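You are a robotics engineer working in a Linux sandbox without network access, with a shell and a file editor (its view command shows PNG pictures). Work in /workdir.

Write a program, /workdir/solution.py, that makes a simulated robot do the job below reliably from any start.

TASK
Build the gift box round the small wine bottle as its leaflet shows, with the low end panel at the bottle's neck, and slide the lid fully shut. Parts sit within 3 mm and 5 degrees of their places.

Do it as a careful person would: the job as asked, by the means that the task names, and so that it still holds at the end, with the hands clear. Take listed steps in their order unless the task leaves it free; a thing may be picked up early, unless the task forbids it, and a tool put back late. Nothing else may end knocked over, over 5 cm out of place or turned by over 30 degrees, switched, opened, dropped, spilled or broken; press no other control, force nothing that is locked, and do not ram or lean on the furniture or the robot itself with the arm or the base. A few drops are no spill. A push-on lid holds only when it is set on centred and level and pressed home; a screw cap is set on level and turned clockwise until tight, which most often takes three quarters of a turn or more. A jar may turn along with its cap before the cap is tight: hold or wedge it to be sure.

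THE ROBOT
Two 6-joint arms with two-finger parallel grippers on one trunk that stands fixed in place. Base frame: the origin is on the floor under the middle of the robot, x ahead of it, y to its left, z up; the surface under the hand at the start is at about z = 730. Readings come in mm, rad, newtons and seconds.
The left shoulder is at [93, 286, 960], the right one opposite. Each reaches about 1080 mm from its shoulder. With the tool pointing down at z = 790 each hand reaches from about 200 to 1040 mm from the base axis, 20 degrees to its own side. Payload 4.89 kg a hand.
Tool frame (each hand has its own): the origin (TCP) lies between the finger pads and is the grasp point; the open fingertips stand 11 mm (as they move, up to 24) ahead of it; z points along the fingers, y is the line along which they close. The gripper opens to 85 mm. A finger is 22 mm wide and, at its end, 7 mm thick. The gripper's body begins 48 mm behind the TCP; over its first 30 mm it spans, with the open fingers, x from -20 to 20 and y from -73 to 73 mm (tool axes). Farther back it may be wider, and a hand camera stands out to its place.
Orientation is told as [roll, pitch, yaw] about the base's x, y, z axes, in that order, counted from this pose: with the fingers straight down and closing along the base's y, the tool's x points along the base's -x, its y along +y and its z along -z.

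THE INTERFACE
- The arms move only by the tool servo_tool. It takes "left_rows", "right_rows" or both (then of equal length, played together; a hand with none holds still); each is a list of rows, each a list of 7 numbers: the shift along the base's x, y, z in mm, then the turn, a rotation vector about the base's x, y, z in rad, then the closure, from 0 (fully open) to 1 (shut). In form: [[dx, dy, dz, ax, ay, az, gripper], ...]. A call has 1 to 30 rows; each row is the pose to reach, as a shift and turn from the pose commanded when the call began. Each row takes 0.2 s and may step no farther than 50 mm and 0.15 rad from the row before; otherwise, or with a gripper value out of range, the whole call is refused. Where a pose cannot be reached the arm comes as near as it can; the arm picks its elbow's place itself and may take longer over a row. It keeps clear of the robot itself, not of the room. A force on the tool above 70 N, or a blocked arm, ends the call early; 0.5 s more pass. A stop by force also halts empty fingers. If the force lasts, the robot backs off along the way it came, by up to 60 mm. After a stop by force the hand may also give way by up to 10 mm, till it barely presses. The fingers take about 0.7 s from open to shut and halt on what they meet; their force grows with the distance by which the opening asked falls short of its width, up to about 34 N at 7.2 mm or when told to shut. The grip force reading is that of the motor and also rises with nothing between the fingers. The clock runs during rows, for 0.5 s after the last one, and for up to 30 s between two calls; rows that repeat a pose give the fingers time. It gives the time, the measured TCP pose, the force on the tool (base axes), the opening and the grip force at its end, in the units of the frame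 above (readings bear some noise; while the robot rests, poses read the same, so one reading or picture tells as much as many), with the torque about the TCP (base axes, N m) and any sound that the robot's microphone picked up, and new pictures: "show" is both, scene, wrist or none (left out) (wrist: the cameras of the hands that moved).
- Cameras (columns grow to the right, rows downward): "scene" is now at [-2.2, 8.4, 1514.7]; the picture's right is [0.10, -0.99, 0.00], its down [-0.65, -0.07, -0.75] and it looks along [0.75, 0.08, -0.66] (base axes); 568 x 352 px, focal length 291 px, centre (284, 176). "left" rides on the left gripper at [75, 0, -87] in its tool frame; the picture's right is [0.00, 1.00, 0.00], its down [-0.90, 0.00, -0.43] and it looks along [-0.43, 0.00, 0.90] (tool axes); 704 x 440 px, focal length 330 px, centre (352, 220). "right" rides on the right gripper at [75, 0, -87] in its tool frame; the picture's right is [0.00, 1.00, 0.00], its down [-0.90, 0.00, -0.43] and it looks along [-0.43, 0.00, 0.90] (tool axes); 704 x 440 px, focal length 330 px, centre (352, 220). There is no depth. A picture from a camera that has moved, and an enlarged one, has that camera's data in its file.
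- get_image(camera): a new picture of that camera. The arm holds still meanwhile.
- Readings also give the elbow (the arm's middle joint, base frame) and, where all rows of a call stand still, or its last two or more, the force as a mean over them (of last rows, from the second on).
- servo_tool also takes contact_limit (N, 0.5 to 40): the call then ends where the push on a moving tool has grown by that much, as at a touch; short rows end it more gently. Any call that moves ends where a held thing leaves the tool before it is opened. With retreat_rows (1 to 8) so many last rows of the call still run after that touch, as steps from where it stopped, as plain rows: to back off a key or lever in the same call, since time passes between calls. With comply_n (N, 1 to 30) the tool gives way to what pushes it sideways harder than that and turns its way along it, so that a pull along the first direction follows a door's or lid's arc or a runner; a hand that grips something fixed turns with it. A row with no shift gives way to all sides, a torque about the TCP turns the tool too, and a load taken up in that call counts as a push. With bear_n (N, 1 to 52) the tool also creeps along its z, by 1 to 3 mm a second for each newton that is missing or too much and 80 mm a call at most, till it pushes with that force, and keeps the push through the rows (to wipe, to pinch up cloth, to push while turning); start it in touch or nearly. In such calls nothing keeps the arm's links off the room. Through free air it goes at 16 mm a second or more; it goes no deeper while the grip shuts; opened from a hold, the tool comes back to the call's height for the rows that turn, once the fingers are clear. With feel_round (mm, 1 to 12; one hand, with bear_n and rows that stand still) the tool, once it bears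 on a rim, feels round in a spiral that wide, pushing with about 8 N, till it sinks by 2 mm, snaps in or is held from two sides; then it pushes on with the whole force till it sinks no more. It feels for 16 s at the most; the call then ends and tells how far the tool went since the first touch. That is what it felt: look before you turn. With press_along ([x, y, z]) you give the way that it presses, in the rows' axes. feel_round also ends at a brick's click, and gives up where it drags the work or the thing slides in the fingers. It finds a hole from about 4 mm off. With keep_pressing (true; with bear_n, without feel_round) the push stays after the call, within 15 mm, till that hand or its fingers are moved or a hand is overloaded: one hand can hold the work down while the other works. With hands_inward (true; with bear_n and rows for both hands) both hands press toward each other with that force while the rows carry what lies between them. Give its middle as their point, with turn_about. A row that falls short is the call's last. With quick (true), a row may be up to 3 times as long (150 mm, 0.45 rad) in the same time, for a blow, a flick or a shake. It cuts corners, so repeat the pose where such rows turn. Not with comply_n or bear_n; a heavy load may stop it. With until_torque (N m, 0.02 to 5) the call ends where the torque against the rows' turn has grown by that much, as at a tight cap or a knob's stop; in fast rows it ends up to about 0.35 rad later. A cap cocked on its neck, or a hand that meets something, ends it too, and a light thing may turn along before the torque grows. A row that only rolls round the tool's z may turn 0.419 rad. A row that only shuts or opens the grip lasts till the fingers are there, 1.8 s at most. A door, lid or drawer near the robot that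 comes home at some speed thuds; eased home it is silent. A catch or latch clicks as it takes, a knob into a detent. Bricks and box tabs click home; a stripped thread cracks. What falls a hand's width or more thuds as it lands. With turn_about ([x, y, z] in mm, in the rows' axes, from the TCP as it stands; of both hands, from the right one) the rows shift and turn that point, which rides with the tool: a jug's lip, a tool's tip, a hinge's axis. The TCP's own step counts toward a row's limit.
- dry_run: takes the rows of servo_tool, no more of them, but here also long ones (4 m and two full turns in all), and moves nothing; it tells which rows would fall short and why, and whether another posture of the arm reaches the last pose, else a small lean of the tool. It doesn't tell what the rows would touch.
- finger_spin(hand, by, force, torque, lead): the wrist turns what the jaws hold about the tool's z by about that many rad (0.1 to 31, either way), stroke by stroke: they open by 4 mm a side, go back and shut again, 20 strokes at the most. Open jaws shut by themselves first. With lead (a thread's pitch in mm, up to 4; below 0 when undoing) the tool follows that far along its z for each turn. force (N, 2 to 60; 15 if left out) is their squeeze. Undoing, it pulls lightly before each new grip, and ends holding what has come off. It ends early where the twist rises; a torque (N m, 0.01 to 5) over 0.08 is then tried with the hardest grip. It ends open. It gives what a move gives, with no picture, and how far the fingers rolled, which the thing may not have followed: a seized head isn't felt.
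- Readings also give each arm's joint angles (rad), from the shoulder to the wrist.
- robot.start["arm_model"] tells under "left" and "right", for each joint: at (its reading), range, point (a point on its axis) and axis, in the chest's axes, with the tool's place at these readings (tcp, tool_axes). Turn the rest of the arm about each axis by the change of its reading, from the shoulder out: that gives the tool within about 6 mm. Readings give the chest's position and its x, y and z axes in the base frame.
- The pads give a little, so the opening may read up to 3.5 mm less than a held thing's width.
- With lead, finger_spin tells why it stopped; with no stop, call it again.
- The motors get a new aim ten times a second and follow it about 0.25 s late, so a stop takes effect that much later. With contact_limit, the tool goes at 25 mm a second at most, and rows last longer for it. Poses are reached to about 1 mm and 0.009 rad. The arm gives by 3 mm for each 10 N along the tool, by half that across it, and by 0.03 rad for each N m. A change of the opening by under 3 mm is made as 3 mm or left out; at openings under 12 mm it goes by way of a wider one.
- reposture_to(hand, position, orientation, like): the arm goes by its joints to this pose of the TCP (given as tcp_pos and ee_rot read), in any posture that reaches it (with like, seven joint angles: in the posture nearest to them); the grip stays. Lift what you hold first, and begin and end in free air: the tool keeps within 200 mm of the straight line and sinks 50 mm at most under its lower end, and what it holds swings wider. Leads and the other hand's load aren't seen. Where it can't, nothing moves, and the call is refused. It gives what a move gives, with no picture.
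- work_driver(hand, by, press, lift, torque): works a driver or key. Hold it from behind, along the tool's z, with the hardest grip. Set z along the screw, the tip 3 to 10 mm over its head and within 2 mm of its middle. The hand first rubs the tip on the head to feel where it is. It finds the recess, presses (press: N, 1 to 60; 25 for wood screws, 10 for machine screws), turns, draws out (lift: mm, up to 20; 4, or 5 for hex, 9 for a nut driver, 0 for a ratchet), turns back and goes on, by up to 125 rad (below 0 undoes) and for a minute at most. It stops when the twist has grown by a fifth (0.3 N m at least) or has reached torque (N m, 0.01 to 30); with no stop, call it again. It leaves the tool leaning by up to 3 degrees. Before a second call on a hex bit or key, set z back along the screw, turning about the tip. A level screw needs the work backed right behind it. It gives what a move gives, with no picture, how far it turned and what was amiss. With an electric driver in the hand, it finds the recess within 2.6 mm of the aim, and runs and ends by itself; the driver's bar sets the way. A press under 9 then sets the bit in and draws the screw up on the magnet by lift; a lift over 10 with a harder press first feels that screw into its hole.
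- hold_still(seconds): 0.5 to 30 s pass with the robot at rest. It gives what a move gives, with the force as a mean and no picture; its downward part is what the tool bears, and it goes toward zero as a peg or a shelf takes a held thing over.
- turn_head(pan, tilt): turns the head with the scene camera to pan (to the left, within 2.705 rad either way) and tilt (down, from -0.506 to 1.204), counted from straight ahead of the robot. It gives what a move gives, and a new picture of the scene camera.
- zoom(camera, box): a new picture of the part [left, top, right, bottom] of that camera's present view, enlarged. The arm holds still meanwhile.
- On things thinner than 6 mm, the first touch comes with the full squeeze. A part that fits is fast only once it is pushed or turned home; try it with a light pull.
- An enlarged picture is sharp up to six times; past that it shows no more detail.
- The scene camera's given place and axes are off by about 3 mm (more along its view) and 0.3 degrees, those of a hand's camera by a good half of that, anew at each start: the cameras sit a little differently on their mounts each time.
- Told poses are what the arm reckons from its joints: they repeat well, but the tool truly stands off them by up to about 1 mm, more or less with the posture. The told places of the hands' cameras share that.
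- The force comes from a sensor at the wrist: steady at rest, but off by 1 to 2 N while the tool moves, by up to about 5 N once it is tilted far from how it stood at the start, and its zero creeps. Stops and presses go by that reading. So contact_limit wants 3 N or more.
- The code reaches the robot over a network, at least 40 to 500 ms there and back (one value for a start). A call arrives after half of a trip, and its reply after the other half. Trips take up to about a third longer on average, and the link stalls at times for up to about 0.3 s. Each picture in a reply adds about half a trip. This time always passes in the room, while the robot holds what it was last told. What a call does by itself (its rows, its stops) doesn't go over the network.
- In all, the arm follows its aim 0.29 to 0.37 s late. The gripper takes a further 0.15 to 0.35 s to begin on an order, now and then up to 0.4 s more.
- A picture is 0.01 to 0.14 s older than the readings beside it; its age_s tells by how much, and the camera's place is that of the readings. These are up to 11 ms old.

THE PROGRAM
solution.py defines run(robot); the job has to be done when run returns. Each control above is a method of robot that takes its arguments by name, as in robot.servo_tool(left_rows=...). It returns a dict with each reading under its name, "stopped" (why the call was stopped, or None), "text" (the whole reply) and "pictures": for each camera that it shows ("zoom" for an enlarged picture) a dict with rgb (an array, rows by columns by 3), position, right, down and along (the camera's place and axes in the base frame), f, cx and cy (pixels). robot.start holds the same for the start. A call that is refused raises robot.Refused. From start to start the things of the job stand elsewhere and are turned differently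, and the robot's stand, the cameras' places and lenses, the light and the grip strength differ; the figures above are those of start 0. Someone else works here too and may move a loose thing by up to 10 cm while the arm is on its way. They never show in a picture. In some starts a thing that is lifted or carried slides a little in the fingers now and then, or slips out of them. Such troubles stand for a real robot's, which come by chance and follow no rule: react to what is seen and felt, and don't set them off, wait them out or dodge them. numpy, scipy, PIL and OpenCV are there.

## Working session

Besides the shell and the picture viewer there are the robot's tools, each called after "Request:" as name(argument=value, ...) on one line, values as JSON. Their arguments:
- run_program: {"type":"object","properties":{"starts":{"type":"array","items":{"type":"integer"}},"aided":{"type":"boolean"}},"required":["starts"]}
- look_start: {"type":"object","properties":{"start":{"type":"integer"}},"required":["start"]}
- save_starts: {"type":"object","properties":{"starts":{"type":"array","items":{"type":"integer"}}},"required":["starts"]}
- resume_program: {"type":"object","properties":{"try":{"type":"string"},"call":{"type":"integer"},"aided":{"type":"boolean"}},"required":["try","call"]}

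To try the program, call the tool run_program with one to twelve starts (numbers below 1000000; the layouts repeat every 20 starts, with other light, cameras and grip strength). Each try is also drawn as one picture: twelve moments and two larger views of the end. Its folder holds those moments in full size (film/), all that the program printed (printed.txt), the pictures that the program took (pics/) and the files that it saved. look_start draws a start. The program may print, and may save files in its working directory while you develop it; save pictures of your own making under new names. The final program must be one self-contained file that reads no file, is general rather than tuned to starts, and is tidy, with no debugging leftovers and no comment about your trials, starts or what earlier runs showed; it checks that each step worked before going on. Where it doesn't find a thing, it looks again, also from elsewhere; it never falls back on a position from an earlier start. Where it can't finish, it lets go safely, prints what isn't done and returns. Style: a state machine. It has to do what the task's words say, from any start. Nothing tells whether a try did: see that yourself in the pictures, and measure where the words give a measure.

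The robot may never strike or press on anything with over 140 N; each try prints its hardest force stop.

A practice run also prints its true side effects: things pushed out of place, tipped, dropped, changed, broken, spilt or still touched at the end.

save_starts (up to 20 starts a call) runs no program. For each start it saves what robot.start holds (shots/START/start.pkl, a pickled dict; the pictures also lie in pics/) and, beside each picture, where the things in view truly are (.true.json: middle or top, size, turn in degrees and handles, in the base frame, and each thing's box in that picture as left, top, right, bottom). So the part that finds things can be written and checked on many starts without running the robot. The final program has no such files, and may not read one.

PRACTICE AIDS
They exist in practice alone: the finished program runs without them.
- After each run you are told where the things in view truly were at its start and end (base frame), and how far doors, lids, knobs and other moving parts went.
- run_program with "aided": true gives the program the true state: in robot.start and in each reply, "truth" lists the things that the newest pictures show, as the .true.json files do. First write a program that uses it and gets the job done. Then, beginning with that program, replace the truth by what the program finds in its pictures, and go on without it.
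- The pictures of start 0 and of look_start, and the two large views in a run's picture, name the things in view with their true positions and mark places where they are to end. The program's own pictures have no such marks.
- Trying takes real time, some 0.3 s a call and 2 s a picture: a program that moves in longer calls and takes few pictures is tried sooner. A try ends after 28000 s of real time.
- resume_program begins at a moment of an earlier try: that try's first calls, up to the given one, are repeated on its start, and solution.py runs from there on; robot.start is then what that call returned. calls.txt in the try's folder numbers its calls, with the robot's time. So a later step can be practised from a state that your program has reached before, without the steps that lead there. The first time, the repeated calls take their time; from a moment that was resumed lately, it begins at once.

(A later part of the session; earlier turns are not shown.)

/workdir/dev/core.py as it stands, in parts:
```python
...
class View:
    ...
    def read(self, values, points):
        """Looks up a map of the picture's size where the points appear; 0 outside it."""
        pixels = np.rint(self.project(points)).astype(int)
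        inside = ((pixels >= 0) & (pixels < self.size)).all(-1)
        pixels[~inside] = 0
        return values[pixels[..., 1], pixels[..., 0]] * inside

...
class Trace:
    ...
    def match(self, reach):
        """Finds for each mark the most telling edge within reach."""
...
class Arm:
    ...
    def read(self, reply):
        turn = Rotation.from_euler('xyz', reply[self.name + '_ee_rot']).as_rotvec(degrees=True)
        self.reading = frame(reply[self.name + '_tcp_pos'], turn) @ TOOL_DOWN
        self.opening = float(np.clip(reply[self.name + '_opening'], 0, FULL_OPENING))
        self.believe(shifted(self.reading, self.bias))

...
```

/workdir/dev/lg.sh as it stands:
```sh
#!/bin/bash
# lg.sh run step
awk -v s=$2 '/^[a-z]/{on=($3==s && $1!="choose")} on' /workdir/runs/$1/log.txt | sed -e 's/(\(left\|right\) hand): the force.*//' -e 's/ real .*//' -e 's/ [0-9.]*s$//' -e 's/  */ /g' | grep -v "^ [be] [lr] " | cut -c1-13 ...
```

Request:
run_program(starts=[91000,91001,91002,91003,91004,91006,91008,91011,91013,91016,91017,91019])

```text
start 91000: the program ran to its end; ended at 799 s after 370 calls; force stops 0; side effects: none; picture: runs/056_start91000/film.png
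truly, at the start (base frame, mm): grooved walnut corner post middle [705.0, -95.0, 790.0], turned 0.0 degrees; grooved walnut corner post middle [705.0, -145.0, 790.0], turned -90.0 degrees; grooved walnut corner post middle [705.0, -195.0, 790.0], turned -90.0 degrees; grooved walnut corner post middle [705.0, -245.0, 790.0], turned -180.0 degrees; railed side panel middle [836.0, 420.0, 785.0], turned -90.0 degrees; railed side panel middle [891.0, 420.0, 785.0], turned -90.0 degrees; tall end panel middle [775.0, 356.0, 785.0], turned -90.0 degrees; low end panel middle [775.0, 484.0, 779.0], turned -90.0 degrees; bottle neck cradle middle [720.0, 356.0, 766.0], turned -90.0 degrees; small wine bottle middle [927.0, -319.0, 840.0], turned -20.0 degrees; small sliding lid middle [815.0, -166.0, 769.0], turned -90.0 degrees; teal kit board middle [820.0, 120.0, 748.0], turned -90.0 degrees
truly, at the end (base frame, mm): grooved walnut corner post middle [887.0, 228.0, 790.0], turned -180.0 degrees; grooved walnut corner post middle [887.0, 12.0, 790.0], turned 90.0 degrees; grooved walnut corner post middle [783.0, 228.0, 790.0], turned -90.0 degrees; grooved walnut corner post middle [783.0, 12.0, 790.0], turned 1.0 degrees; railed side panel middle [882.0, 121.0, 794.0], turned 90.0 degrees; railed side panel middle [788.0, 120.0, 794.0], turned -90.0 degrees; tall end panel middle [835.0, 229.0, 794.0], turned 0.0 degrees; low end panel middle [835.0, 12.0, 788.0], turned -180.0 degrees; bottle neck cradle middle [835.0, 48.0, 767.0], turned 0.0 degrees; small wine bottle middle [835.0, 120.0, 788.0], turned 0.0 degrees; small sliding lid middle [835.0, 115.0, 831.0], turned -90.0 degrees
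The gift box is built and its lid is shut.
setbacks [0, 0, 0, 0, 0, 0, 0, 0, 0, 0, 0, 0, 0] real 1093

start 91001: the program ran to its end; ended at 860 s after 370 calls; force stops 0; side effects: none; picture: runs/056_start91001/film.png
truly, at the start (base frame, mm): grooved walnut corner post middle [605.0, -95.0, 790.0], turned 0.0 degrees; grooved walnut corner post middle [605.0, -145.0, 790.0], turned -90.0 degrees; grooved walnut corner post middle [605.0, -195.0, 790.0], turned -90.0 degrees; grooved walnut corner post middle [605.0, -245.0, 790.0], turned -180.0 degrees; railed side panel middle [736.0, 420.0, 785.0], turned -90.0 degrees; railed side panel middle [791.0, 420.0, 785.0], turned -90.0 degrees; tall end panel middle [675.0, 356.0, 785.0], turned -90.0 degrees; low end panel middle [675.0, 484.0, 779.0], turned -90.0 degrees; bottle neck cradle middle [620.0, 356.0, 766.0], turned -90.0 degrees; bottle foot cradle middle [548.0, 511.0, 744.0], turned 97.0 degrees; small wine bottle middle [808.0, -300.0, 840.0], turned 78.0 degrees; small sliding lid middle [715.0, -166.0, 769.0], turned -90.0 degrees; teal kit board middle [720.0, 120.0, 748.0], turned -90.0 degrees; ice pail leaflet middle [989.0, -105.0, 863.0], turned -90.0 degrees
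truly, at the end (base frame, mm): grooved walnut corner post middle [787.0, 228.0, 790.0], turned -180.0 degrees; grooved walnut corner post middle [787.0, 12.0, 790.0], turned 90.0 degrees; grooved walnut corner post middle [683.0, 228.0, 790.0], turned -90.0 degrees; grooved walnut corner post middle [683.0, 12.0, 790.0], turned 0.0 degrees; railed side panel middle [782.0, 121.0, 794.0], turned 90.0 degrees; railed side panel middle [688.0, 120.0, 794.0], turned -90.0 degrees; tall end panel middle [735.0, 228.0, 794.0], turned 0.0 degrees; low end panel middle [735.0, 12.0, 788.0], turned -180.0 degrees; bottle neck cradle middle [736.0, 49.0, 767.0], turned 0.0 degrees; bottle foot cradle middle [735.0, 180.0, 762.0], turned 0.0 degrees; small wine bottle middle [736.0, 120.0, 788.0], turned 0.0 degrees; small sliding lid middle [736.0, 114.0, 831.0], turned -90.0 degrees
Setback: the neck cradle sticks 7 mm before its seat
The gift box is built and its lid is shut.
setbacks [0, 0, 0, 0, 0, 1, 0, 0, 0, 0, 0, 0, 0] real 1143

start 91002: the program ran to its end; ended at 868 s after 361 calls; force stops 0; side effects: none; picture: runs/056_start91002/film.png
truly, at the start (base frame, mm): grooved walnut corner post middle [555.0, -145.0, 790.0], turned 0.0 degrees; grooved walnut corner post middle [555.0, -195.0, 790.0], turned -90.0 degrees; grooved walnut corner post middle [555.0, -245.0, 790.0], turned -90.0 degrees; grooved walnut corner post middle [555.0, -295.0, 790.0], turned -180.0 degrees; railed side panel middle [686.0, 370.0, 785.0], turned -90.0 degrees; railed side panel middle [741.0, 370.0, 785.0], turned -90.0 degrees; tall end panel middle [625.0, 306.0, 785.0], turned -90.0 degrees; low end panel middle [625.0, 434.0, 779.0],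 turned -90.0 degrees; bottle neck cradle middle [570.0, 306.0, 766.0], turned -90.0 degrees; bottle foot cradle middle [538.0, 462.0, 756.0], turned -80.0 degrees; small wine bottle middle [711.0, -505.0, 756.0], turned -177.0 degrees; small sliding lid middle [665.0, -216.0, 769.0], turned -90.0 degrees; gift box leaflet middle [939.0, 295.0, 863.0], turned -90.0 degrees; ice pail leaflet middle [939.0, -155.0, 863.0], turned -90.0 degrees; teal kit board middle [670.0, 70.0, 748.0], turned -90.0 degrees; mortised gift box floor middle [685.0, 70.0, 749.0], turned -90.0 degrees
truly, at the end (base frame, mm): grooved walnut corner post middle [736.0, 178.0, 790.0], turned -180.0 degrees; grooved walnut corner post middle [737.0, -38.0, 790.0], turned 90.0 degrees; grooved walnut corner post middle [632.0, 178.0, 790.0], turned -90.0 degrees; grooved walnut corner post middle [633.0, -39.0, 790.0], turned 0.0 degrees; railed side panel middle [732.0, 70.0, 794.0], turned 90.0 degrees; railed side panel middle [638.0, 70.0, 794.0], turned -90.0 degrees; tall end panel middle [685.0, 177.0, 794.0], turned 0.0 degrees; low end panel middle [685.0, -38.0, 788.0], turned -180.0 degrees; bottle neck cradle middle [685.0, -2.0, 767.0], turned -180.0 degrees; bottle foot cradle middle [685.0, 130.0, 762.0], turned -180.0 degrees; small wine bottle middle [685.0, 69.0, 788.0], turned 179.0 degrees; small sliding lid middle [685.0, 64.0, 831.0], turned -90.0 degrees
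The gift box is built and its lid is shut.
setbacks [0, 0, 0, 0, 0, 0, 0, 0, 0, 0, 0, 0, 0] real 1159

start 91003: the program ran to its end; ended at 955 s after 421 calls; force stops 0; side effects: none; picture: runs/056_start91003/film.png
truly, at the start (base frame, mm): grooved walnut corner post middle [605.0, -95.0, 790.0], turned 0.0 degrees; grooved walnut corner post middle [605.0, -145.0, 790.0], turned -90.0 degrees; grooved walnut corner post middle [605.0, -195.0, 790.0], turned -90.0 degrees; grooved walnut corner post middle [605.0, -245.0, 790.0], turned -180.0 degrees; railed side panel middle [736.0, 420.0, 785.0], turned -90.0 degrees; railed side panel middle [791.0, 420.0, 785.0], turned -90.0 degrees; tall end panel middle [675.0, 356.0, 785.0], turned -90.0 degrees; low end panel middle [675.0, 484.0, 779.0], turned -90.0 degrees; bottle neck cradle middle [620.0, 356.0, 766.0], turned -90.0 degrees; bottle foot cradle middle [568.0, 161.0, 756.0], turned -30.0 degrees; small wine bottle middle [804.0, -204.0, 840.0], turned -6.0 degrees; small sliding lid middle [715.0, -166.0, 769.0], turned -90.0 degrees; teal kit board middle [720.0, 120.0, 748.0], turned -90.0 degrees; mortised gift box floor middle [735.0, 120.0, 749.0], turned -90.0 degrees
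truly, at the end (base frame, mm): grooved walnut corner post middle [787.0, 228.0, 790.0], turned -180.0 degrees; grooved walnut corner post middle [788.0, 12.0, 790.0], turned 90.0 degrees; grooved walnut corner post middle [683.0, 227.0, 790.0], turned -90.0 degrees; grooved walnut corner post middle [684.0, 11.0, 790.0], turned 0.0 degrees; railed side panel middle [782.0, 120.0, 794.0], turned 90.0 degrees; railed side panel middle [689.0, 119.0, 794.0], turned -90.0 degrees; tall end panel middle [735.0, 228.0, 794.0], turned 0.0 degrees; low end panel middle [736.0, 11.0, 788.0], turned -180.0 degrees; bottle neck cradle middle [736.0, 47.0, 767.0], turned 0.0 degrees; bottle foot cradle middle [735.0, 180.0, 762.0], turned -180.0 degrees; small wine bottle middle [736.0, 121.0, 788.0], turned -180.0 degrees; small sliding lid middle [736.0, 114.0, 831.0], turned -90.0 degrees
Setback: the corner post has slipped out of the fingers
Setback: the corner post sticks 6 mm before its seat
Setback: the corner post sticks 6 mm before its seat
Setback: the corner post sticks 6 mm before its seat
The gift box is built and its lid is shut.
setbacks [0, 0, 1, 3, 0, 0, 0, 0, 0, 0, 0, 0, 0] real 1265

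start 91004: the program ran to its end; ended at 739 s after 359 calls; force stops 0; side effects: none; picture: runs/056_start91004/film.png
truly, at the start (base frame, mm): grooved walnut corner post middle [655.0, -195.0, 790.0], turned 0.0 degrees; grooved walnut corner post middle [655.0, -245.0, 790.0], turned -90.0 degrees; grooved walnut corner post middle [655.0, -295.0, 790.0], turned -90.0 degrees; grooved walnut corner post middle [655.0, -345.0, 790.0], turned -180.0 degrees; railed side panel middle [786.0, 320.0, 785.0], turned -90.0 degrees; railed side panel middle [841.0, 320.0, 785.0], turned -90.0 degrees; tall end panel middle [725.0, 256.0, 785.0], turned -90.0 degrees; low end panel middle [725.0, 384.0, 779.0], turned -90.0 degrees; bottle neck cradle middle [670.0, 256.0, 766.0], turned -90.0 degrees; bottle foot cradle middle [629.0, 113.0, 756.0], turned -58.0 degrees; small wine bottle middle [860.0, -361.0, 840.0], turned 89.0 degrees; small sliding lid middle [765.0, -266.0, 769.0], turned -90.0 degrees; teal kit board middle [770.0, 20.0, 748.0], turned -90.0 degrees
truly, at the end (base frame, mm): grooved walnut corner post middle [838.0, 128.0, 790.0], turned 180.0 degrees; grooved walnut corner post middle [836.0, -88.0, 790.0], turned 90.0 degrees; grooved walnut corner post middle [734.0, 129.0, 790.0], turned -90.0 degrees; grooved walnut corner post middle [732.0, -87.0, 790.0], turned -1.0 degrees; railed side panel middle [832.0, 20.0, 794.0], turned 90.0 degrees; railed side panel middle [738.0, 21.0, 794.0], turned -90.0 degrees; tall end panel middle [786.0, 129.0, 794.0], turned -1.0 degrees; low end panel middle [784.0, -88.0, 788.0], turned 180.0 degrees; bottle neck cradle middle [785.0, -51.0, 767.0], turned 180.0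 degrees; small wine bottle middle [785.0, 21.0, 788.0], turned -179.0 degrees; small sliding lid middle [785.0, 15.0, 831.0], turned -91.0 degrees
Setback: the corner post sticks 6 mm before its seat
The gift box is built and its lid is shut.
setbacks [1, 0, 0, 0, 0, 0, 0, 0, 0, 0, 0, 0, 0] real 1048

start 91006: the program ran to its end; ended at 792 s after 372 calls; force stops 0; side effects: none; picture: runs/056_start91006/film.png
truly, at the start (base frame, mm): grooved walnut corner post middle [655.0, -295.0, 790.0], turned 0.0 degrees; grooved walnut corner post middle [655.0, -345.0, 790.0], turned -90.0 degrees; grooved walnut corner post middle [655.0, -395.0, 790.0], turned -90.0 degrees; grooved walnut corner post middle [655.0, -445.0, 790.0], turned -180.0 degrees; railed side panel middle [786.0, 220.0, 785.0], turned -90.0 degrees; railed side panel middle [841.0, 220.0, 785.0], turned -90.0 degrees; tall end panel middle [725.0, 156.0, 785.0], turned -90.0 degrees; low end panel middle [725.0, 284.0, 779.0], turned -90.0 degrees; bottle neck cradle middle [670.0, 156.0, 766.0], turned -90.0 degrees; bottle foot cradle middle [622.0, 377.0, 734.0], turned 19.0 degrees; small wine bottle middle [877.0, -497.0, 840.0], turned -54.0 degrees; small sliding lid middle [765.0, -366.0, 769.0], turned -90.0 degrees; teal kit board middle [770.0, -80.0, 748.0], turned -90.0 degrees; mortised gift box floor middle [785.0, -80.0, 749.0], turned -90.0 degrees
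truly, at the end (base frame, mm): grooved walnut corner post middle [838.0, 28.0, 790.0], turned 180.0 degrees; grooved walnut corner post middle [837.0, -188.0, 790.0], turned 90.0 degrees; grooved walnut corner post middle [733.0, 28.0, 790.0], turned -90.0 degrees; grooved walnut corner post middle [733.0, -188.0, 790.0], turned 0.0 degrees; railed side panel middle [832.0, -80.0, 794.0], turned 90.0 degrees; railed side panel middle [738.0, -80.0, 794.0], turned -90.0 degrees; tall end panel middle [785.0, 28.0, 794.0], turned 0.0 degrees; low end panel middle [785.0, -188.0, 788.0], turned 0.0 degrees; small wine bottle middle [785.0, -79.0, 788.0], turned 0.0 degrees; small sliding lid middle [786.0, -86.0, 831.0], turned -91.0 degrees
Setback: the corner post sticks 6 mm before its seat
The gift box is built and its lid is shut.
setbacks [0, 0, 0, 1, 0, 0, 0, 0, 0, 0, 0, 0, 0] real 1108

start 91008: the program ran to its end; ended at 687 s after 378 calls; force stops 0; side effects: none; picture: runs/056_start91008/film.png
truly, at the start (base frame, mm): grooved walnut corner post middle [655.0, -145.0, 790.0], turned 0.0 degrees; grooved walnut corner post middle [655.0, -195.0, 790.0], turned -90.0 degrees; grooved walnut corner post middle [655.0, -245.0, 790.0], turned -90.0 degrees; grooved walnut corner post middle [655.0, -295.0, 790.0], turned -180.0 degrees; railed side panel middle [786.0, 370.0, 785.0], turned -90.0 degrees; railed side panel middle [841.0, 370.0, 785.0], turned -90.0 degrees; tall end panel middle [725.0, 306.0, 785.0], turned -90.0 degrees; low end panel middle [725.0, 434.0, 779.0], turned -90.0 degrees; bottle neck cradle middle [670.0, 306.0, 766.0], turned -90.0 degrees; bottle foot cradle middle [621.0, 230.0, 756.0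], turned -111.0 degrees; small wine bottle middle [878.0, -346.0, 840.0], turned -146.0 degrees; small sliding lid middle [765.0, -216.0, 769.0], turned -90.0 degrees; teal kit board middle [770.0, 70.0, 748.0], turned -90.0 degrees
truly, at the end (base frame, mm): grooved walnut corner post middle [837.0, 178.0, 790.0], turned -180.0 degrees; grooved walnut corner post middle [837.0, -38.0, 790.0], turned 90.0 degrees; grooved walnut corner post middle [733.0, 178.0, 790.0], turned -90.0 degrees; grooved walnut corner post middle [733.0, -38.0, 790.0], turned 0.0 degrees; railed side panel middle [832.0, 71.0, 794.0], turned 90.0 degrees; railed side panel middle [738.0, 71.0, 794.0], turned -90.0 degrees; tall end panel middle [785.0, 179.0, 794.0], turned 0.0 degrees; low end panel middle [785.0, -38.0, 788.0], turned 180.0 degrees; bottle neck cradle middle [785.0, -2.0, 767.0], turned 0.0 degrees; bottle foot cradle middle [785.0, 130.0, 762.0], turned 180.0 degrees; small wine bottle middle [785.0, 70.0, 788.0], turned 180.0 degrees; small sliding lid middle [785.0, 65.0, 831.0], turned -90.0 degrees
Setback: the corner post sticks 5 mm before its seat
Setback: the corner post sticks 6 mm before its seat
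The gift box is built and its lid is shut.
setbacks [2, 0, 0, 0, 0, 0, 0, 0, 0, 0, 0, 0, 0] real 1011

start 91011: the program ran to its end; ended at 749 s after 377 calls; force stops 0; side effects: none; picture: runs/056_start91011/film.png
truly, at the start (base frame, mm): grooved walnut corner post middle [555.0, -145.0, 790.0], turned 0.0 degrees; grooved walnut corner post middle [555.0, -195.0, 790.0], turned -90.0 degrees; grooved walnut corner post middle [555.0, -245.0, 790.0], turned -90.0 degrees; grooved walnut corner post middle [555.0, -295.0, 790.0], turned -180.0 degrees; railed side panel middle [686.0, 370.0, 785.0], turned -90.0 degrees; railed side panel middle [741.0, 370.0, 785.0], turned -90.0 degrees; tall end panel middle [625.0, 306.0, 785.0], turned -90.0 degrees; low end panel middle [625.0, 434.0, 779.0], turned -90.0 degrees; bottle neck cradle middle [570.0, 306.0, 766.0], turned -90.0 degrees; bottle foot cradle middle [570.0, 545.0, 734.0], turned 165.0 degrees; small wine bottle middle [770.0, -367.0, 840.0], turned -90.0 degrees; small sliding lid middle [665.0, -216.0, 769.0], turned -90.0 degrees; ice pail leaflet middle [939.0, -155.0, 863.0], turned -90.0 degrees; mortised gift box floor middle [685.0, 70.0, 749.0], turned -90.0 degrees; teal kit board middle [670.0, 70.0, 748.0], turned -90.0 degrees
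truly, at the end (base frame, mm): grooved walnut corner post middle [737.0, 178.0, 790.0], turned -180.0 degrees; grooved walnut corner post middle [737.0, -39.0, 790.0], turned 90.0 degrees; grooved walnut corner post middle [633.0, 177.0, 790.0], turned -90.0 degrees; grooved walnut corner post middle [633.0, -39.0, 790.0], turned 0.0 degrees; railed side panel middle [732.0, 70.0, 794.0], turned 90.0 degrees; railed side panel middle [638.0, 69.0, 794.0], turned -90.0 degrees; tall end panel middle [685.0, 178.0, 794.0], turned 0.0 degrees; low end panel middle [686.0, -39.0, 788.0], turned -180.0 degrees; bottle neck cradle middle [685.0, -2.0, 767.0], turned -180.0 degrees; bottle foot cradle middle [685.0, 130.0, 762.0], turned 0.0 degrees; small wine bottle middle [685.0, 69.0, 788.0], turned 0.0 degrees; small sliding lid middle [686.0, 64.0, 831.0], turned -90.0 degrees
The gift box is built and its lid is shut.
setbacks [0, 0, 0, 0, 0, 0, 0, 0, 0, 0, 0, 0, 0] real 1076

start 91013: the program ran to its end; ended at 780 s after 400 calls; force stops 0; side effects: none; picture: runs/056_start91013/film.png
truly, at the start (base frame, mm): grooved walnut corner post middle [555.0, -245.0, 790.0], turned 0.0 degrees; grooved walnut corner post middle [555.0, -295.0, 790.0], turned -90.0 degrees; grooved walnut corner post middle [555.0, -345.0, 790.0], turned -90.0 degrees; grooved walnut corner post middle [555.0, -395.0, 790.0], turned -180.0 degrees; railed side panel middle [686.0, 270.0, 785.0], turned -90.0 degrees; railed side panel middle [741.0, 270.0, 785.0], turned -90.0 degrees; tall end panel middle [625.0, 206.0, 785.0], turned -90.0 degrees; low end panel middle [625.0, 334.0, 779.0], turned -90.0 degrees; bottle neck cradle middle [570.0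, 206.0, 766.0], turned -90.0 degrees; bottle foot cradle middle [532.0, 102.0, 756.0], turned 36.0 degrees; small wine bottle middle [776.0, -595.0, 756.0], turned 179.0 degrees; small sliding lid middle [665.0, -316.0, 769.0], turned -90.0 degrees; ice pail leaflet middle [939.0, -255.0, 863.0], turned -90.0 degrees; teal kit board middle [670.0, -30.0, 748.0], turned -90.0 degrees; mortised gift box floor middle [685.0, -30.0, 749.0], turned -90.0 degrees; gift box leaflet middle [939.0, 195.0, 863.0], turned -90.0 degrees
truly, at the end (base frame, mm): grooved walnut corner post middle [737.0, 78.0, 790.0], turned 180.0 degrees; grooved walnut corner post middle [736.0, -138.0, 790.0], turned 90.0 degrees; grooved walnut corner post middle [633.0, 78.0, 790.0], turned -90.0 degrees; grooved walnut corner post middle [632.0, -138.0, 790.0], turned 0.0 degrees; railed side panel middle [731.0, -30.0, 794.0], turned 90.0 degrees; railed side panel middle [638.0, -30.0, 794.0], turned -90.0 degrees; tall end panel middle [685.0, 78.0, 794.0], turned 0.0 degrees; low end panel middle [684.0, -138.0, 788.0], turned 0.0 degrees; bottle neck cradle middle [684.0, -102.0, 767.0], turned 179.0 degrees; bottle foot cradle middle [685.0, 30.0, 762.0], turned -1.0 degrees; small wine bottle middle [685.0, -30.0, 788.0], turned 180.0 degrees; small sliding lid middle [685.0, -36.0, 831.0], turned -90.0 degrees
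Setback: the corner post sticks 6 mm before its seat
Setback: the corner post sticks 6 mm before its seat
Setback: the corner post sticks 6 mm before its seat
Setback: the corner post sticks 6 mm before its seat
Setback: the corner post sticks 6 mm before its seat
The gift box is built and its lid is shut.
setbacks [0, 0, 1, 4, 0, 0, 0, 0, 0, 0, 0, 0, 0] real 1098

start 91016: the program ran to its end; ended at 721 s after 358 calls; force stops 0; side effects: none; picture: runs/056_start91016/film.png
truly, at the start (base frame, mm): grooved walnut corner post middle [605.0, -295.0, 790.0], turned 0.0 degrees; grooved walnut corner post middle [605.0, -345.0, 790.0], turned -90.0 degrees; grooved walnut corner post middle [605.0, -395.0, 790.0], turned -90.0 degrees; grooved walnut corner post middle [605.0, -445.0, 790.0], turned -180.0 degrees; railed side panel middle [736.0, 220.0, 785.0], turned -90.0 degrees; railed side panel middle [791.0, 220.0, 785.0], turned -90.0 degrees; tall end panel middle [675.0, 156.0, 785.0], turned -90.0 degrees; low end panel middle [675.0, 284.0, 779.0], turned -90.0 degrees; bottle neck cradle middle [620.0, 156.0, 766.0], turned -90.0 degrees; bottle foot cradle middle [840.0, 68.0, 756.0], turned 86.0 degrees; small wine bottle middle [835.0, -459.0, 840.0], turned -132.0 degrees; small sliding lid middle [715.0, -366.0, 769.0], turned -90.0 degrees; teal kit board middle [720.0, -80.0, 748.0], turned -90.0 degrees; mortised gift box floor middle [735.0, -80.0, 749.0], turned -90.0 degrees
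truly, at the end (base frame, mm): grooved walnut corner post middle [787.0, 28.0, 790.0], turned -180.0 degrees; grooved walnut corner post middle [788.0, -188.0, 790.0], turned 90.0 degrees; grooved walnut corner post middle [683.0, 28.0, 790.0], turned -90.0 degrees; grooved walnut corner post middle [684.0, -188.0, 790.0], turned 0.0 degrees; railed side panel middle [782.0, -79.0, 794.0], turned 90.0 degrees; railed side panel middle [689.0, -79.0, 794.0], turned -90.0 degrees; tall end panel middle [735.0, 28.0, 794.0], turned 0.0 degrees; low end panel middle [736.0, -188.0, 788.0], turned -180.0 degrees; small wine bottle middle [735.0, -80.0, 788.0], turned 180.0 degrees; small sliding lid middle [736.0, -86.0, 831.0], turned -90.0 degrees
The gift box is built and its lid is shut.
setbacks [0, 0, 0, 0, 0, 0, 0, 0, 0, 0, 0, 0, 0] real 1028

start 91017: the program ran to its end; ended at 754 s after 361 calls; force stops 0; side effects: none; picture: runs/056_start91017/film.png
truly, at the start (base frame, mm): grooved walnut corner post middle [655.0, -245.0, 790.0], turned 0.0 degrees; grooved walnut corner post middle [655.0, -295.0, 790.0], turned -90.0 degrees; grooved walnut corner post middle [655.0, -345.0, 790.0], turned -90.0 degrees; grooved walnut corner post middle [655.0, -395.0, 790.0], turned -180.0 degrees; railed side panel middle [786.0, 270.0, 785.0], turned -90.0 degrees; railed side panel middle [841.0, 270.0, 785.0], turned -90.0 degrees; tall end panel middle [725.0, 206.0, 785.0], turned -90.0 degrees; low end panel middle [725.0, 334.0, 779.0], turned -90.0 degrees; bottle neck cradle middle [670.0, 206.0, 766.0], turned -90.0 degrees; bottle foot cradle middle [658.0, 17.0, 756.0], turned -163.0 degrees; small wine bottle middle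 [852.0, -597.0, 756.0], turned -179.0 degrees; small sliding lid middle [765.0, -316.0, 769.0], turned -90.0 degrees; teal kit board middle [770.0, -30.0, 748.0], turned -90.0 degrees; mortised gift box floor middle [785.0, -30.0, 749.0], turned -90.0 degrees; gift box leaflet middle [1039.0, 195.0, 863.0], turned -90.0 degrees
truly, at the end (base frame, mm): grooved walnut corner post middle [837.0, 78.0, 790.0], turned -180.0 degrees; grooved walnut corner post middle [837.0, -138.0, 790.0], turned 90.0 degrees; grooved walnut corner post middle [733.0, 78.0, 790.0], turned -90.0 degrees; grooved walnut corner post middle [734.0, -139.0, 790.0], turned 0.0 degrees; railed side panel middle [832.0, -30.0, 794.0], turned 90.0 degrees; railed side panel middle [738.0, -31.0, 794.0], turned -90.0 degrees; tall end panel middle [784.0, 78.0, 794.0], turned 0.0 degrees; low end panel middle [785.0, -138.0, 788.0], turned -180.0 degrees; bottle neck cradle middle [785.0, -102.0, 767.0], turned -180.0 degrees; small wine bottle middle [785.0, -30.0, 788.0], turned 180.0 degrees; small sliding lid middle [785.0, -36.0, 831.0], turned -90.0 degrees
The gift box is built and its lid is shut.
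setbacks [0, 0, 0, 0, 0, 0, 0, 0, 0, 0, 0, 0, 0] real 1048

start 91019: the program ran to its end; ended at 828 s after 395 calls; force stops 0; side effects: none; picture: runs/056_start91019/film.png
truly, at the start (base frame, mm): grooved walnut corner post middle [655.0, -245.0, 790.0], turned 0.0 degrees; grooved walnut corner post middle [655.0, -295.0, 790.0], turned -90.0 degrees; grooved walnut corner post middle [655.0, -345.0, 790.0], turned -90.0 degrees; grooved walnut corner post middle [655.0, -395.0, 790.0], turned -180.0 degrees; railed side panel middle [786.0, 270.0, 785.0], turned -90.0 degrees; railed side panel middle [841.0, 270.0, 785.0], turned -90.0 degrees; tall end panel middle [725.0, 206.0, 785.0], turned -90.0 degrees; low end panel middle [725.0, 334.0, 779.0], turned -90.0 degrees; bottle neck cradle middle [670.0, 206.0, 766.0], turned -90.0 degrees; bottle foot cradle middle [582.0, 336.0, 734.0], turned 121.0 degrees; small wine bottle middle [805.0, -609.0, 756.0], turned 179.0 degrees; small sliding lid middle [765.0, -316.0, 769.0], turned -90.0 degrees; teal kit board middle [770.0, -30.0, 748.0], turned -90.0 degrees; mortised gift box floor middle [785.0, -30.0, 749.0], turned -90.0 degrees
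truly, at the end (base frame, mm): grooved walnut corner post middle [837.0, 78.0, 790.0], turned -180.0 degrees; grooved walnut corner post middle [837.0, -138.0, 790.0], turned 90.0 degrees; grooved walnut corner post middle [733.0, 78.0, 790.0], turned -90.0 degrees; grooved walnut corner post middle [733.0, -138.0, 790.0], turned 0.0 degrees; railed side panel middle [832.0, -30.0, 794.0], turned 90.0 degrees; railed side panel middle [738.0, -31.0, 794.0], turned -90.0 degrees; tall end panel middle [784.0, 78.0, 794.0], turned 0.0 degrees; low end panel middle [785.0, -138.0, 788.0], turned -180.0 degrees; small wine bottle middle [785.0, -30.0, 788.0], turned -180.0 degrees; small sliding lid middle [785.0, -36.0, 831.0], turned -90.0 degrees
Setback: the corner post sticks 6 mm before its seat
Setback: the corner post sticks 6 mm before its seat
The gift box is built and its lid is shut.
setbacks [0, 0, 0, 2, 0, 0, 0, 0, 0, 0, 0, 0, 0] real 1145
```

```bash
cd /workdir; python3 - <<'E'
import glob,re,collections
tot=collections.Counter();st=collections.defaultdict(list)
for d in sorted(glob.glob('runs/05[246]_*')+glob.glob('runs/04[01]*')):
    try: L=open(d+'/log.txt').read().split('\n')
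    except: continue
    arm=None;n=0;step=None
    for l in L:
        m=re.match(r'\s+plan corner post (left|right) cost \S+ (\[.*?\]) (\[.*?\])',l)
        if m: arm=m.group(1);g=m.group(3);n=0
        m=re.match(r'(\w+) step (\d+)',l)
        if m: step=int(m.group(2))
        if 'post sticks' in l: n+=1
        if l.startswith('release') and step<4:
            tot[step,arm]+=1
            if n: st[step,arm].append(n)
            n=0
for k in sorted(tot): print(k,tot[k],st[k])
E
bash dev/lg.sh 056_start91013 3 | grep -v "^ w" | head -60
```

```text
(0, 'left') 33 [2, 1, 1, 2, 1, 2, 1, 1, 2]
(0, 'right') 13 [1, 2]
(1, 'right') 46 [1, 4, 1, 1, 1]
(2, 'left') 15 [2, 2, 4]
(2, 'right') 31 [2, 2, 1]
(3, 'left') 4 []
(3, 'right') 42 [2, 1, 4, 1, 2, 1, 2, 1, 1, 1, 2, 3, 1, 4, 2]
approach step 3 call 118 t 246
 25 loose d [0.2 0.2 0.1] [-0. 0.2 0.8] sup [0.9, 0.9] 0.9 at [ 554.1 -395.5 790.4]
grip step 3 call 121 t 253
 f [ 555.7 -395.5 828.8] [-0.2 0.2 0.5] [-2. -5. 1.]
 opening 18.0
lift step 3 call 123 t 259
 f [ 555.7 -395.6 868.5] [-0.4 0.6 -0.5] [-8. -5. -1.]
carry step 3 call 124 t 262
align step 3 call 125 t 270
 25 box d [-0. 0.4 -0.3] [-0. 0.1 -0.1] sup [0.89, 0.98, 0.95] 0.91 at [684. -30. 749.4]
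 26 held d [-0.2 -0.5 0.4] [-0.3 -0.1 -0.1] sup [0.89, 0.98, 0.93] 0.92 at [ 632. -138.8 820.4]
 f [ 633.1 -137.3 857.8] [-0.4 -0.7 -0.1] [10. -6. 0.]
insert step 3 call 129 t 273
 ! 130 stopped in row 13 
 f [ 633.2 -137.6 834.5] [-0.5 0.1 1.2] [ 6. -4. 0.]
 ! 132 stopped in row 5 
 f [ 633.1 -137.5 834.4] [-0.5 -0.1 1. ] [ 8. -4. 1.]
 SETBACK the corner post sticks 6 mm before its seat
recover step 3 call 133 t 281
 f [ 633.3 -137.5 856. ] [ 0. 0.2 -0.1] [-2. -1. -2.]
align step 3 call 134 t 283
 26 box d [ 0.3 -0.1 0.2] [ 0. -0. -0.] sup [0.9, 0.98, 0.94] 0.91 at [684.4 -30.1 749.6]
 27 held d [-0.1 0.1 0. ] [ 0. -0.1 -0.1] sup [0.89, 0.89, 0.93] 0.91 at [ 632.1 -138. 818.3]
 f [ 633.4 -136.6 857. ] [-0.3 0.6 -0.1] [-8. -6. -2.]
insert step 3 call 138 t 286
 ! 139 stopped in row 13 
 f [ 633.3 -137. 834.3] [ 0.4 -1. 0.6] [ 8. -2. 1.]
 ! 141 stopped in row 5 
 f [ 633.4 -137. 834.3] [-0.1 -0.6 1. ] [ 8. -2. 1.]
 SETBACK the corner post sticks 6 mm before its seat
recover step 3 call 142 t 294
 f [ 633.2 -137. 855.9] [-0.1 0. -0.5] [ 1. -3. -1.]
align step 3 call 143 t 296
 27 box d [-0. 0.1 -0.3] [ 0. 0. -0.] sup [0.96, 0.97, 0.97] 0.91 at [684.3 -29.9 749.4]
 28 held d [-0. -0.1 -0. ] [-0.1 0.1 -0. ] sup [0.88, 0.93, 0.9] 0.9 at [ 632.1 -137.3 818. ]
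 f [ 633.5 -138.3 856.9] [-0.1 -0.1 -0.6] [ 2. -2. -2.]
insert step 3 call 147 t 300
 ! 148 stopped in row 13 
 f [ 633.5 -137.9 834.5] [-0.2 -1. -0.6] [22. -5. 1.]
 ! 150 stopped in row 5 
 f [ 633.5 -137.8 834.4] [-0.5 -1.2 -0.3] [22. -6. 1.]
 SETBACK the corner post sticks 6 mm before its seat
recover step 3 call 151 t 308
 f [ 633.5 -138.2 856.1] [-0.1 0.4 -1.2] [-5. -2. -1.]
align step 3 call 152 t 310
 28 box d [-0.2 0.1 0.1] [ 0. -0. -0.] sup [0.92, 0.98, 0.94] 0.91 at [684. -29.8 749.5]
 29 held d [-0. 0.1 0. ] [ 0.1 0.1 -0.1] sup [0.88, 0.91, 0.94] 0.91 at [ 632. -137.8 818.2]
 f [ 633.6 -137.7 857. ] [ 0.1 0. -0.1] [ 1. 0. -1.]
insert step 3 call 156 t 313
 ! 157 stopped in row 13 
 f [ 633.8 -137.8 834.4] [-0.4 0.4 1. ] [-3. 2. 0.]
 ! 159 stopped in row 5 
 f [ 633.7 -137.8 834.3] [-0.2 0.2 1.1] [ 0. 1. -1.]
 SETBACK the corner post sticks 6 mm before its seat
recover step 3 call 160 t 321
 f [ 634. -137.7 856.5] [ 0.1 -0.1 0.2] [ 2. 0. -3.]
align step 3 call 161 t 323
 29 box d [ 0.5 -0.2 -0. ] [0. 0. 0.] sup [0.89, 0.98, 0.93] 0.91 at [684.4 -30. 749.5]
 30 held d [-0. 0. 0.] [ 0. -0. -0.] sup [0.88, 0.86, 0.94] 0.9 at [ 632.9 -137.8 818.7]
 f [ 632.2 -137.7 856.4] [-0.1 0.1 0.4] [ 0. -3. -2.]
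```

```bash
cd /workdir; cat runs/0{39,40,41,52,53,56}_*/printed.txt | grep Setback | sed 's/[0-9]\+/N/g' | sort | uniq -c | sort -rn; grep -l "has been moved\|not where it was" runs/0[345]*/printed.txt
```

```text
     72 Setback: the corner post sticks N mm before its seat
     21 Setback: the kit is not to be seen
     13 Setback: the foot cradle sticks N mm before its seat
     11 Setback: the corner post has slipped out of the fingers
      8 Setback: the neck cradle sticks N mm before its seat
      3 Setback: the low end panel has slipped out of the fingers
      3 Setback: the lid has caught and moved in the fingers
      2 Setback: the corner post is not to be found
      1 Setback: the side panel has caught and moved in the fingers
      1 Setback: the lid sticks N mm before its seat
      1 Setback: the foot cradle lies too far askew in the fingers
      1 Setback: the foot cradle has slipped out of the fingers
      1 Setback: the corner post seems to have been knocked out of place
      1 Setback: the corner post lay in a tight spot
      1 Setback: the corner post has been moved
      1 Setback: the corner post does not sit in its place
      1 Setback: the bottle does not sit in its place
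runs/031_start101/printed.txt
runs/031_start103/printed.txt
runs/031_start105/printed.txt
runs/031_start107/printed.txt
runs/032_start111/printed.txt
runs/032_start115/printed.txt
runs/034_start126/printed.txt
runs/040_start40013/printed.txt
```

```bash
cd /workdir; cat dev/src/f_planner.py
```

```text
# ---------------------------------------------------------------------------- planning grasps and ways

STAND_OFF = 65.0
HOVER_GAP = 22.0
WAY_GAP = 12.0
LOAD_SLIP = 12.0
EASY_GAP = 4.0
TOUCH_GAP = 0.8
CARRYING_LANE = -45.0


@dataclass(eq=False)
class Grasp:
    """A tool pose in the part's frame, the width between the pads, and how poor a hold it is."""
    pose: np.ndarray
    width: float
    cost: float


@dataclass
class Plan:
    """How an arm takes a part, which counts as turned about its z by `twin`, or how far it shoves it."""
    cost: float
    part: Part
    arm: Arm
    grasp: Grasp = None
    twin: float = 0.0
    opening: float = FULL_OPENING
    direct: bool = True
    shove: np.ndarray = None


@functools.lru_cache(None)
def grasps_of(kind):
    """All the ways to hold a part at its sites with enough of the pads on it."""
    grasps = []
    for rank, (axis, span) in enumerate(kind.sites):
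        box = boxes(span)[0]
        middle, half, closing = box[3], box[4], np.eye(3)[axis]
        width = 2 * half[axis]
        steps = [np.arange(0.5 - h, h) if k != axis else [0.0] for k, h in enumerate(half)]
        face = np.array(list(itertools.product(*steps)))
        shallow = itertools.product(range(0, 360, 90), (0, -3, -5.8))
        for angle, bite in (*itertools.product(np.arange(0, 360, 7.5), (12, 9, 6, 3, 2)), *shallow):
            ahead = placed(frame(turn=angle * closing), np.roll(closing, 1))
            across = np.cross(closing, ahead)
            area = np.sum((np.abs(face @ across) < 11) & (face @ ahead < bite))
            tcp = middle + (bite - fingertip(width)) * ahead
            cost = 0.7 * rank + 7 * (1 - area / min(len(face), 500)) + abs(bite - 9) / 20
            for sign in (1, -1) if area >= 60 else ():
                grasps.append(Grasp(from_axes(sign * across, sign * closing, ahead, tcp), width, cost))

    def gap(grasp, solids):
        return clearance(placed_boxes(grasp.pose, solids(round(grasp.width))), kind.shape.solids)

    return [grasp for grasp in grasps if gap(grasp, palm_solids) > 1 and gap(grasp, finger_solids) > -0.6]


def lean_cost(pose):
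    lean = np.degrees(np.arccos(np.clip(-pose[2, 2], -1, 1)))
    return lean / 20 + (lean / 45) ** 2 if lean < 70 else np.inf


def hand_solids(opening):
    return np.concatenate([finger_solids(round(opening)), grown(palm_solids(round(opening)), 2.0)])


class Planner:
    """Chooses grasps, viewpoints and ways that the arms can reach without touching anything."""

    def __init__(self, bench, arms):
        self.bench, self.arms = bench, arms

    @property
    def empty_arms(self):
        return [arm for arm in self.arms if not arm.load]

    def gap(self, arm, pose, opening, obstacles, load=None):
        """The room left round an arm at a tool pose; minus infinity where it can't get."""
        posture = arm.posture(pose)
        if posture is None:
            return -np.inf
        hand = hand_solids(opening) if load is None else np.concatenate([hand_solids(opening), load])
        return clearance(np.concatenate([placed_boxes(pose, hand), grown(posture.links, 10.0)]), obstacles)

    def rate(self, arm, grasp, poses, obstacles):
        """The cost of working at these tool poses, and how wide the fingers can open at the first."""
        postures = [arm.posture(pose) for pose in poses]
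        if None in postures or (shut := min(self.gap(arm, p, grasp.width, obstacles) for p in poses)) < TOUCH_GAP:
            return np.inf, None
        spare, spin = min(p.spare_reach for p in postures), max(abs(p.spin) for p in postures)
        cost = np.interp(spare, (6, 16, 45), (6.5, 2.4, 0)) + max(0, spin - 100) / 40
        cost += max(0, -arm.side * poses[0][1, 3]) / 150
        options = [(np.inf, None)]
        for wider, penalty in ((20, 0), (10, 0.7), (6, 1.5)):
            opening = min(FULL_OPENING, grasp.width + wider)
            gap = min(shut, *(self.gap(arm, pose, opening, obstacles) for pose in poses[:2]))
            if gap >= TOUCH_GAP:
                options.append((cost + penalty + np.interp(gap, (TOUCH_GAP, 2.3, EASY_GAP), (3.5, 1.2, 0)), opening))
        return min(options)

    def rate_pick(self, arm, grasp, pose, obstacles):
        tool = pose @ grasp.pose
        return self.rate(arm, grasp, [tool, backed(tool, STAND_OFF), shifted(tool, 30 * Z)], obstacles)

    def rate_place(self, arm, grasp, step, obstacles, last=0.0):
        entry = STEPS[step][0].entries[0]
        tools = [self.bench.seat(step, short) @ grasp.pose for short in (last, entry / 2, entry + HOVER_GAP)]
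        return self.rate(arm, grasp, [tools[0], backed(tools[0], 25), *tools[1:]], obstacles)

    def nearest_to_seat(self, arm, step):
        """How near to its seat an arm can bring its load as it now lies in the fingers.

        None if that is not well inside the box.
        """
        held = Grasp(inverse(arm.hold), arm.opening, 0.0)
        obstacles = grown(self.bench.obstacles(arm.load), -1.0)
        shorts = np.arange(0, STEPS[step][0].entries[0] / 3, 4)
        return next((last for last in shorts if self.rate_place(arm, held, step, obstacles, last)[0] < np.inf), None)

    def picks(self, part, seat=None):
        """The ways to take a part as (least cost, twin, grasp), the most promising first."""
        options = []
        for twin in part.kind.twins:
            pose = part.pose @ level(0, 0, 0, twin)
            for grasp in grasps_of(part.kind):
                cost = grasp.cost + lean_cost(pose @ grasp.pose)
                options.append((cost if seat is None else cost + lean_cost(seat @ grasp.pose), twin, grasp))
        return sorted((option for option in options if option[0] < np.inf), key=lambda option: option[0])

    def plan(self, part, step):
        """The best way for one hand to bring a part to its seat; None if there is none."""
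        obstacles, best = self.bench.obstacles(part), None
        for least, twin, grasp in self.picks(part, self.bench.seat(step)):
            if best and least > best.cost - 0.3:
                break
            for arm in self.empty_arms:
                cost, opening = self.rate_pick(arm, grasp, part.pose @ level(0, 0, 0, twin), obstacles)
                if cost < np.inf:
                    cost += least + self.rate_place(arm, grasp, step, obstacles)[0]
                if cost < (best.cost if best else np.inf):
                    best = Plan(cost, part, arm, grasp, twin, opening)
        return best

    def plan_fetch(self, part, step):
        """A way to take a part, if possible so that the other hand can take it over; None if there is none."""
        obstacles, tried = self.bench.obstacles(part), []
        for least, twin, grasp in self.picks(part) if self.empty_arms == self.arms else ():
            for arm in self.arms:
                if any(arm is plan.arm and is_near(grasp.pose, plan.grasp.pose, 10, 20) for plan in tried):
                    continue
                cost, opening = self.rate_pick(arm, grasp, part.pose @ level(0, 0, 0, twin), obstacles)
                if cost < 7:
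                    tried.append(Plan(least + cost + 20, part, arm, grasp, twin, opening, direct=False))
                    if self.plan_meeting(part, step, arm, grasp.pose, grasp.width):
                        return replace(tried[-1], cost=least + cost)
        return min(tried, key=lambda plan: plan.cost, default=None)

    def plan_shove(self, part, step):
        """A way to shove a part with shut fingers to where it can be taken, else into the open, if there is one."""
        obstacles, slim = self.bench.obstacles(part), grown(part.solids, -2.0)
        axes = [unit(axis * (1, 1, 0)) for axis in (*part.pose[:3, :3].T, X, Y) if abs(axis[2]) < 0.7]
        steep = [(twin, grasp) for _, twin, grasp in self.picks(part) if (part.pose @ grasp.pose)[2, 2] < -0.97]
        things, plans = np.concatenate([other.solids for other in self.bench.bodies[1:] if other is not part]), []
        for distance, axis, sign in itertools.product((25, 50, 80, 120, 160), axes, (1, -1)):
            shove = sign * distance * axis
            moved = Part(part.kind, shifted(part.pose, shove))
            swept = np.concatenate([placed_boxes(frame(share * shove), slim) for share in np.linspace(0.2, 1, 9)])
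            if placed(inverse(self.bench.board.pose), moved.middle)[0] < -200 or clearance(swept, obstacles) < 0:
                continue
            for arm, tool in itertools.islice(self.shoving_poses(part, shove, obstacles), 1):
                plan = Plan(distance, part, arm, Grasp(inverse(part.pose) @ tool, 0.0, 0.0), opening=0.0, shove=shove)
                if any(self.rate_pick(taker, grasp, moved.pose @ level(0, 0, 0, twin), obstacles)[0] < 2
                       for twin, grasp in steep for taker in self.empty_arms):
                    return plan
                plans.append(replace(plan, cost=300 + distance / 10 - clearance(moved.solids, things)))
        return min(plans, key=lambda plan: plan.cost, default=None)

    def shoving_poses(self, part, shove, obstacles):
        """Arms and tool poses with the shut fingertips just behind a part, the lowest first."""
        way, points = unit(shove), np.concatenate([placed(part.pose, part.shape.marks[:, 0]), part.corners])
        behind = (part.middle - points) @ way
        rear = points[behind > behind.max() - 6]
        spot = (rear.min(0) + rear.max(0)) / 2 - 17 * way
        for z in np.arange(part.corners[:, 2].min() + 1.5, rear[:, 2].max() - 2):
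            for lean, yaw, arm in itertools.product((0, 20), (90, -90, 0, 180), self.empty_arms):
                turn = arm.leaning(spot, lean) @ level(0, 0, 0, heading(way) + yaw)
                tool = backed(shifted(turn @ TOOL_DOWN, (*spot[:2], z + lean / 5)), fingertip(0))
                poses = [shifted(tool, by) for by in (0 * Z, STAND_OFF * Z, 0.3 * shove, 0.6 * shove, 1.1 * shove)]
                if all(self.gap(arm, pose, 0, obstacles) > 1.3 for pose in poses) and \
                        self.gap(arm, tool, 0, part.solids) > 2:
                    yield arm, tool

    def plan_meeting(self, part, step, giver, held, width):
        """Where a hand, at pose `held` in the part's frame, offers the part, and how the other takes it."""
        taker = next(arm for arm in self.arms if arm is not giver)
        obstacles, seat = self.bench.obstacles(part), self.bench.seat(step)
        giving = placed_boxes(held, np.concatenate([hand_solids(width), hand_solids(min(FULL_OPENING, width + 14))]))
        options = [(grasp.cost + lean_cost(seat @ grasp.pose), grasp) for grasp in grasps_of(part.kind)]
        for cost, grasp in sorted(options, key=lambda option: option[0]):
            wide = min(FULL_OPENING, grasp.width + 20)
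            if cost == np.inf or not 55 < angle_between(held[:3, 2], grasp.pose[:3, 2]) < 140 or min(
                    clearance(placed_boxes(grasp.pose, hand_solids(w)), giving) for w in (wide, grasp.width)) < 2.5:
                continue
            if self.rate_place(taker, grasp, step, obstacles)[0] == np.inf:
                continue
            for pose in self.meeting_poses(part, giver, held, grasp.pose):
                tools = [(giver, pose @ held), (taker, pose @ grasp.pose)]
                gaps = [self.gap(arm, backed(tool, back), FULL_OPENING, obstacles)
                        for arm, tool in tools for back in (0, STAND_OFF)]
                if min(gaps) > 20 and clearance(placed_boxes(pose, part.shape.solids), obstacles) > 25 and \
                        clearance(*(arm.posture(tool).links for arm, tool in tools)) > 50:
                    return pose @ held, Plan(cost, part, taker, grasp, 0, wide)
        return None

    def meeting_for(self, giver, step):
        """The meeting for what a hand now holds, if the other one is free."""
        return self.empty_arms and self.plan_meeting(giver.load, step, giver, inverse(giver.hold), round(giver.opening))

    def meeting_poses(self, part, giver, held, taken):
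        """Poses of a part over the board's front in which each hand comes from its own side."""
        down, across = unit(held[:3, 2] + taken[:3, 2]), unit(held[:3, 2] - taken[:3, 2])
        own = from_axes(across, down, np.cross(across, down), part.shape.middle)
        for x, height, tip, yaw in itertools.product((-135, -185), (45, 75, 110, 160), (0, 25), (0, 30, -30)):
            place = placed(self.bench.board.pose, (x, 0, height))
            upright = from_axes(-giver.side * Y, -Z, giver.side * X, (0, 0, 0))
            yield level(*place, yaw) @ frame(turn=-tip * Y) @ upright @ inverse(own)

    def free_place(self, arm):
        """A tool pose that has the load just above the bare strip of table beside the board, and within its edge."""
        obstacles, load = self.surroundings(arm)
        foot = np.append(arm.load.middle[:2], arm.load.corners[:, 2].min())
        things = np.concatenate([body.solids for body in self.bench.bodies if body is not arm.load])
        for yaw, x in itertools.product(sorted(range(-120, 121, 20), key=abs), (-60, 0, -120, 60)):
            move = level(*placed(self.bench.board.pose, (x, arm.side * 505, TABLE_TOP + 30)), yaw) @ frame(-foot)
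            pose, spanned = move @ arm.pose, placed(inverse(self.bench.board.pose) @ move, arm.load.corners)
            if np.abs(spanned[:, 1]).max() < TABLE_SPAN[1, 1] - 10 and clearance(placed_boxes(pose, load), things) > 5 \
                    and self.gap(arm, pose, arm.opening, obstacles, load) > WAY_GAP:
                return pose
        return None

    def surroundings(self, arm, slip=LOAD_SLIP):
        """What an arm has to keep clear of as things stand, and the room its load needs, in the tool's frame."""
        others = [grown(other.solids, 0 if other.load or arm.load else 25) for other in self.arms if other is not arm]
        load = grown(placed_boxes(arm.hold, arm.load.shape.solids), slip) if arm.load else None
        return np.concatenate([self.bench.obstacles(arm.load), *others]), load

    def way(self, arm, goal):
        """Rows to a tool pose, if possible with room for a load to slide. None if no way is free."""
        return self.way_within(arm, goal, *self.surroundings(arm)) or (
            arm.load and self.way_within(arm, goal, *self.surroundings(arm, 0.0)))

    def kept_in(self, arm, rows):
        """Rows bent so that a load keeps well in from the table's front edge."""
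        board = self.bench.board.pose
        middles = placed(inverse(board), [placed(pose @ arm.hold, arm.load.shape.middle) for pose in rows])
        counts = np.arange(1, len(rows) + 1)
        bends = np.clip(CARRYING_LANE - middles[:, 0], 0, 18 * np.minimum(counts, len(rows) - counts))
        return [shifted(pose, bend * board[:3, 0]) for pose, bend in zip(rows, bends)]

    def way_within(self, arm, goal, obstacles, load):
        """Rows to a tool pose: straight, or else up, across and down."""

        def gap(pose):
            return self.gap(arm, pose, arm.opening, obstacles, load)

        def is_free(poses, margin):
            return all(gap(pose) >= margin for pose in poses[::-1])

        def pulled(pose, by):
            return shifted(pose, by * unit((arm.base - pose[:3, 3]) * (1, 1, 0)))

        @functools.lru_cache(None)
        def vias(end, height):
            pose = (arm.pose, goal)[end]
            places = [pulled(shifted(pose, (height - pose[2, 3]) * Z), by) for by in (0, 40, 90, 160)]
            return [via for via in places if gap(via) >= WAY_GAP and is_free(between(pose, via, 15.0), margins[end])]

        margins = [min(WAY_GAP, gap(pose) - 1) for pose in (arm.pose, goal)]
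        if margins[1] < -1:
            return None
        straight = between(arm.pose, goal, 20.0)
        if is_free(straight, WAY_GAP if len(straight) > 2 else min(margins)):
            return between(arm.pose, goal)
        top = max(arm.pose[2, 3], goal[2, 3])
        for bow, turns, rise in itertools.product((0, 130), (0, 1, -1), (0, 10, 30, 50, 75, 100, 150, 220, -40)):
            for first, last in itertools.product(vias(0, top + rise)[:2], vias(1, top + rise)[:2]):
                across = between(first, last, 25.0, turns)
                across = [pulled(pose, bow * np.sin(np.pi * (k + 1) / len(across))) for k, pose in enumerate(across)]
                if is_free(across, WAY_GAP):
                    if arm.load and is_free(bent := self.kept_in(arm, across), WAY_GAP):
                        across = bent
                    across = [row for a, b in zip([first] + across, across) for row in between(a, b, 40.0)]
                    return between(arm.pose, first) + across + between(last, goal)
        return None

    def viewpoints(self, arm, target, distance, yaws=(0, 45, -45, 90, -90), leans=(0, 15, 30, 45), tilts=(0,)):
        """Tool poses from which a hand looks at a point, the steepest first.

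        The hand tilts towards its camera, is turned by a yaw from the arm's own direction,
        and leans back towards its shoulder.
        """
        in_tool = placed(HAND_CAMERA, distance * unit((0, -0.15, 1)))
        obstacles, _ = self.surroundings(arm)
        for lean, tilt, yaw in itertools.product(leans, tilts, yaws):
            turn = arm.leaning(target, lean) @ level(0, 0, 0, heading(target - arm.base) + yaw)
            turn = turn @ frame(turn=-tilt * Y) @ TOOL_DOWN
            pose = shifted(turn, target - placed(turn, in_tool))
            if self.gap(arm, pose, FULL_OPENING, obstacles) > 20:
                yield pose

    def clearest_viewpoints(self, arm, points, distance, views=()):
        """Viewpoints that show most of some points, best first: steep ones, across the earlier lines of sight."""
        target, scenery = points.mean(0), np.concatenate([body.solids for body in self.bench.bodies])

        def merit(pose):
            eye = placed(pose, HAND_CAMERA[:3, 3])
            sight = unit(eye - target)
            spread = min([0.7] + [np.linalg.norm(cross(sight, unit(view.eye - target))) for view in views])
            return np.mean(~hidden(eye, points, scenery)) * (1 + sight[2]) * spread

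        poses = self.viewpoints(arm, target, distance, range(-100, 101, 25), (0, 20, 40), (-25, 0))
        return sorted(poses, key=merit, reverse=True)
```

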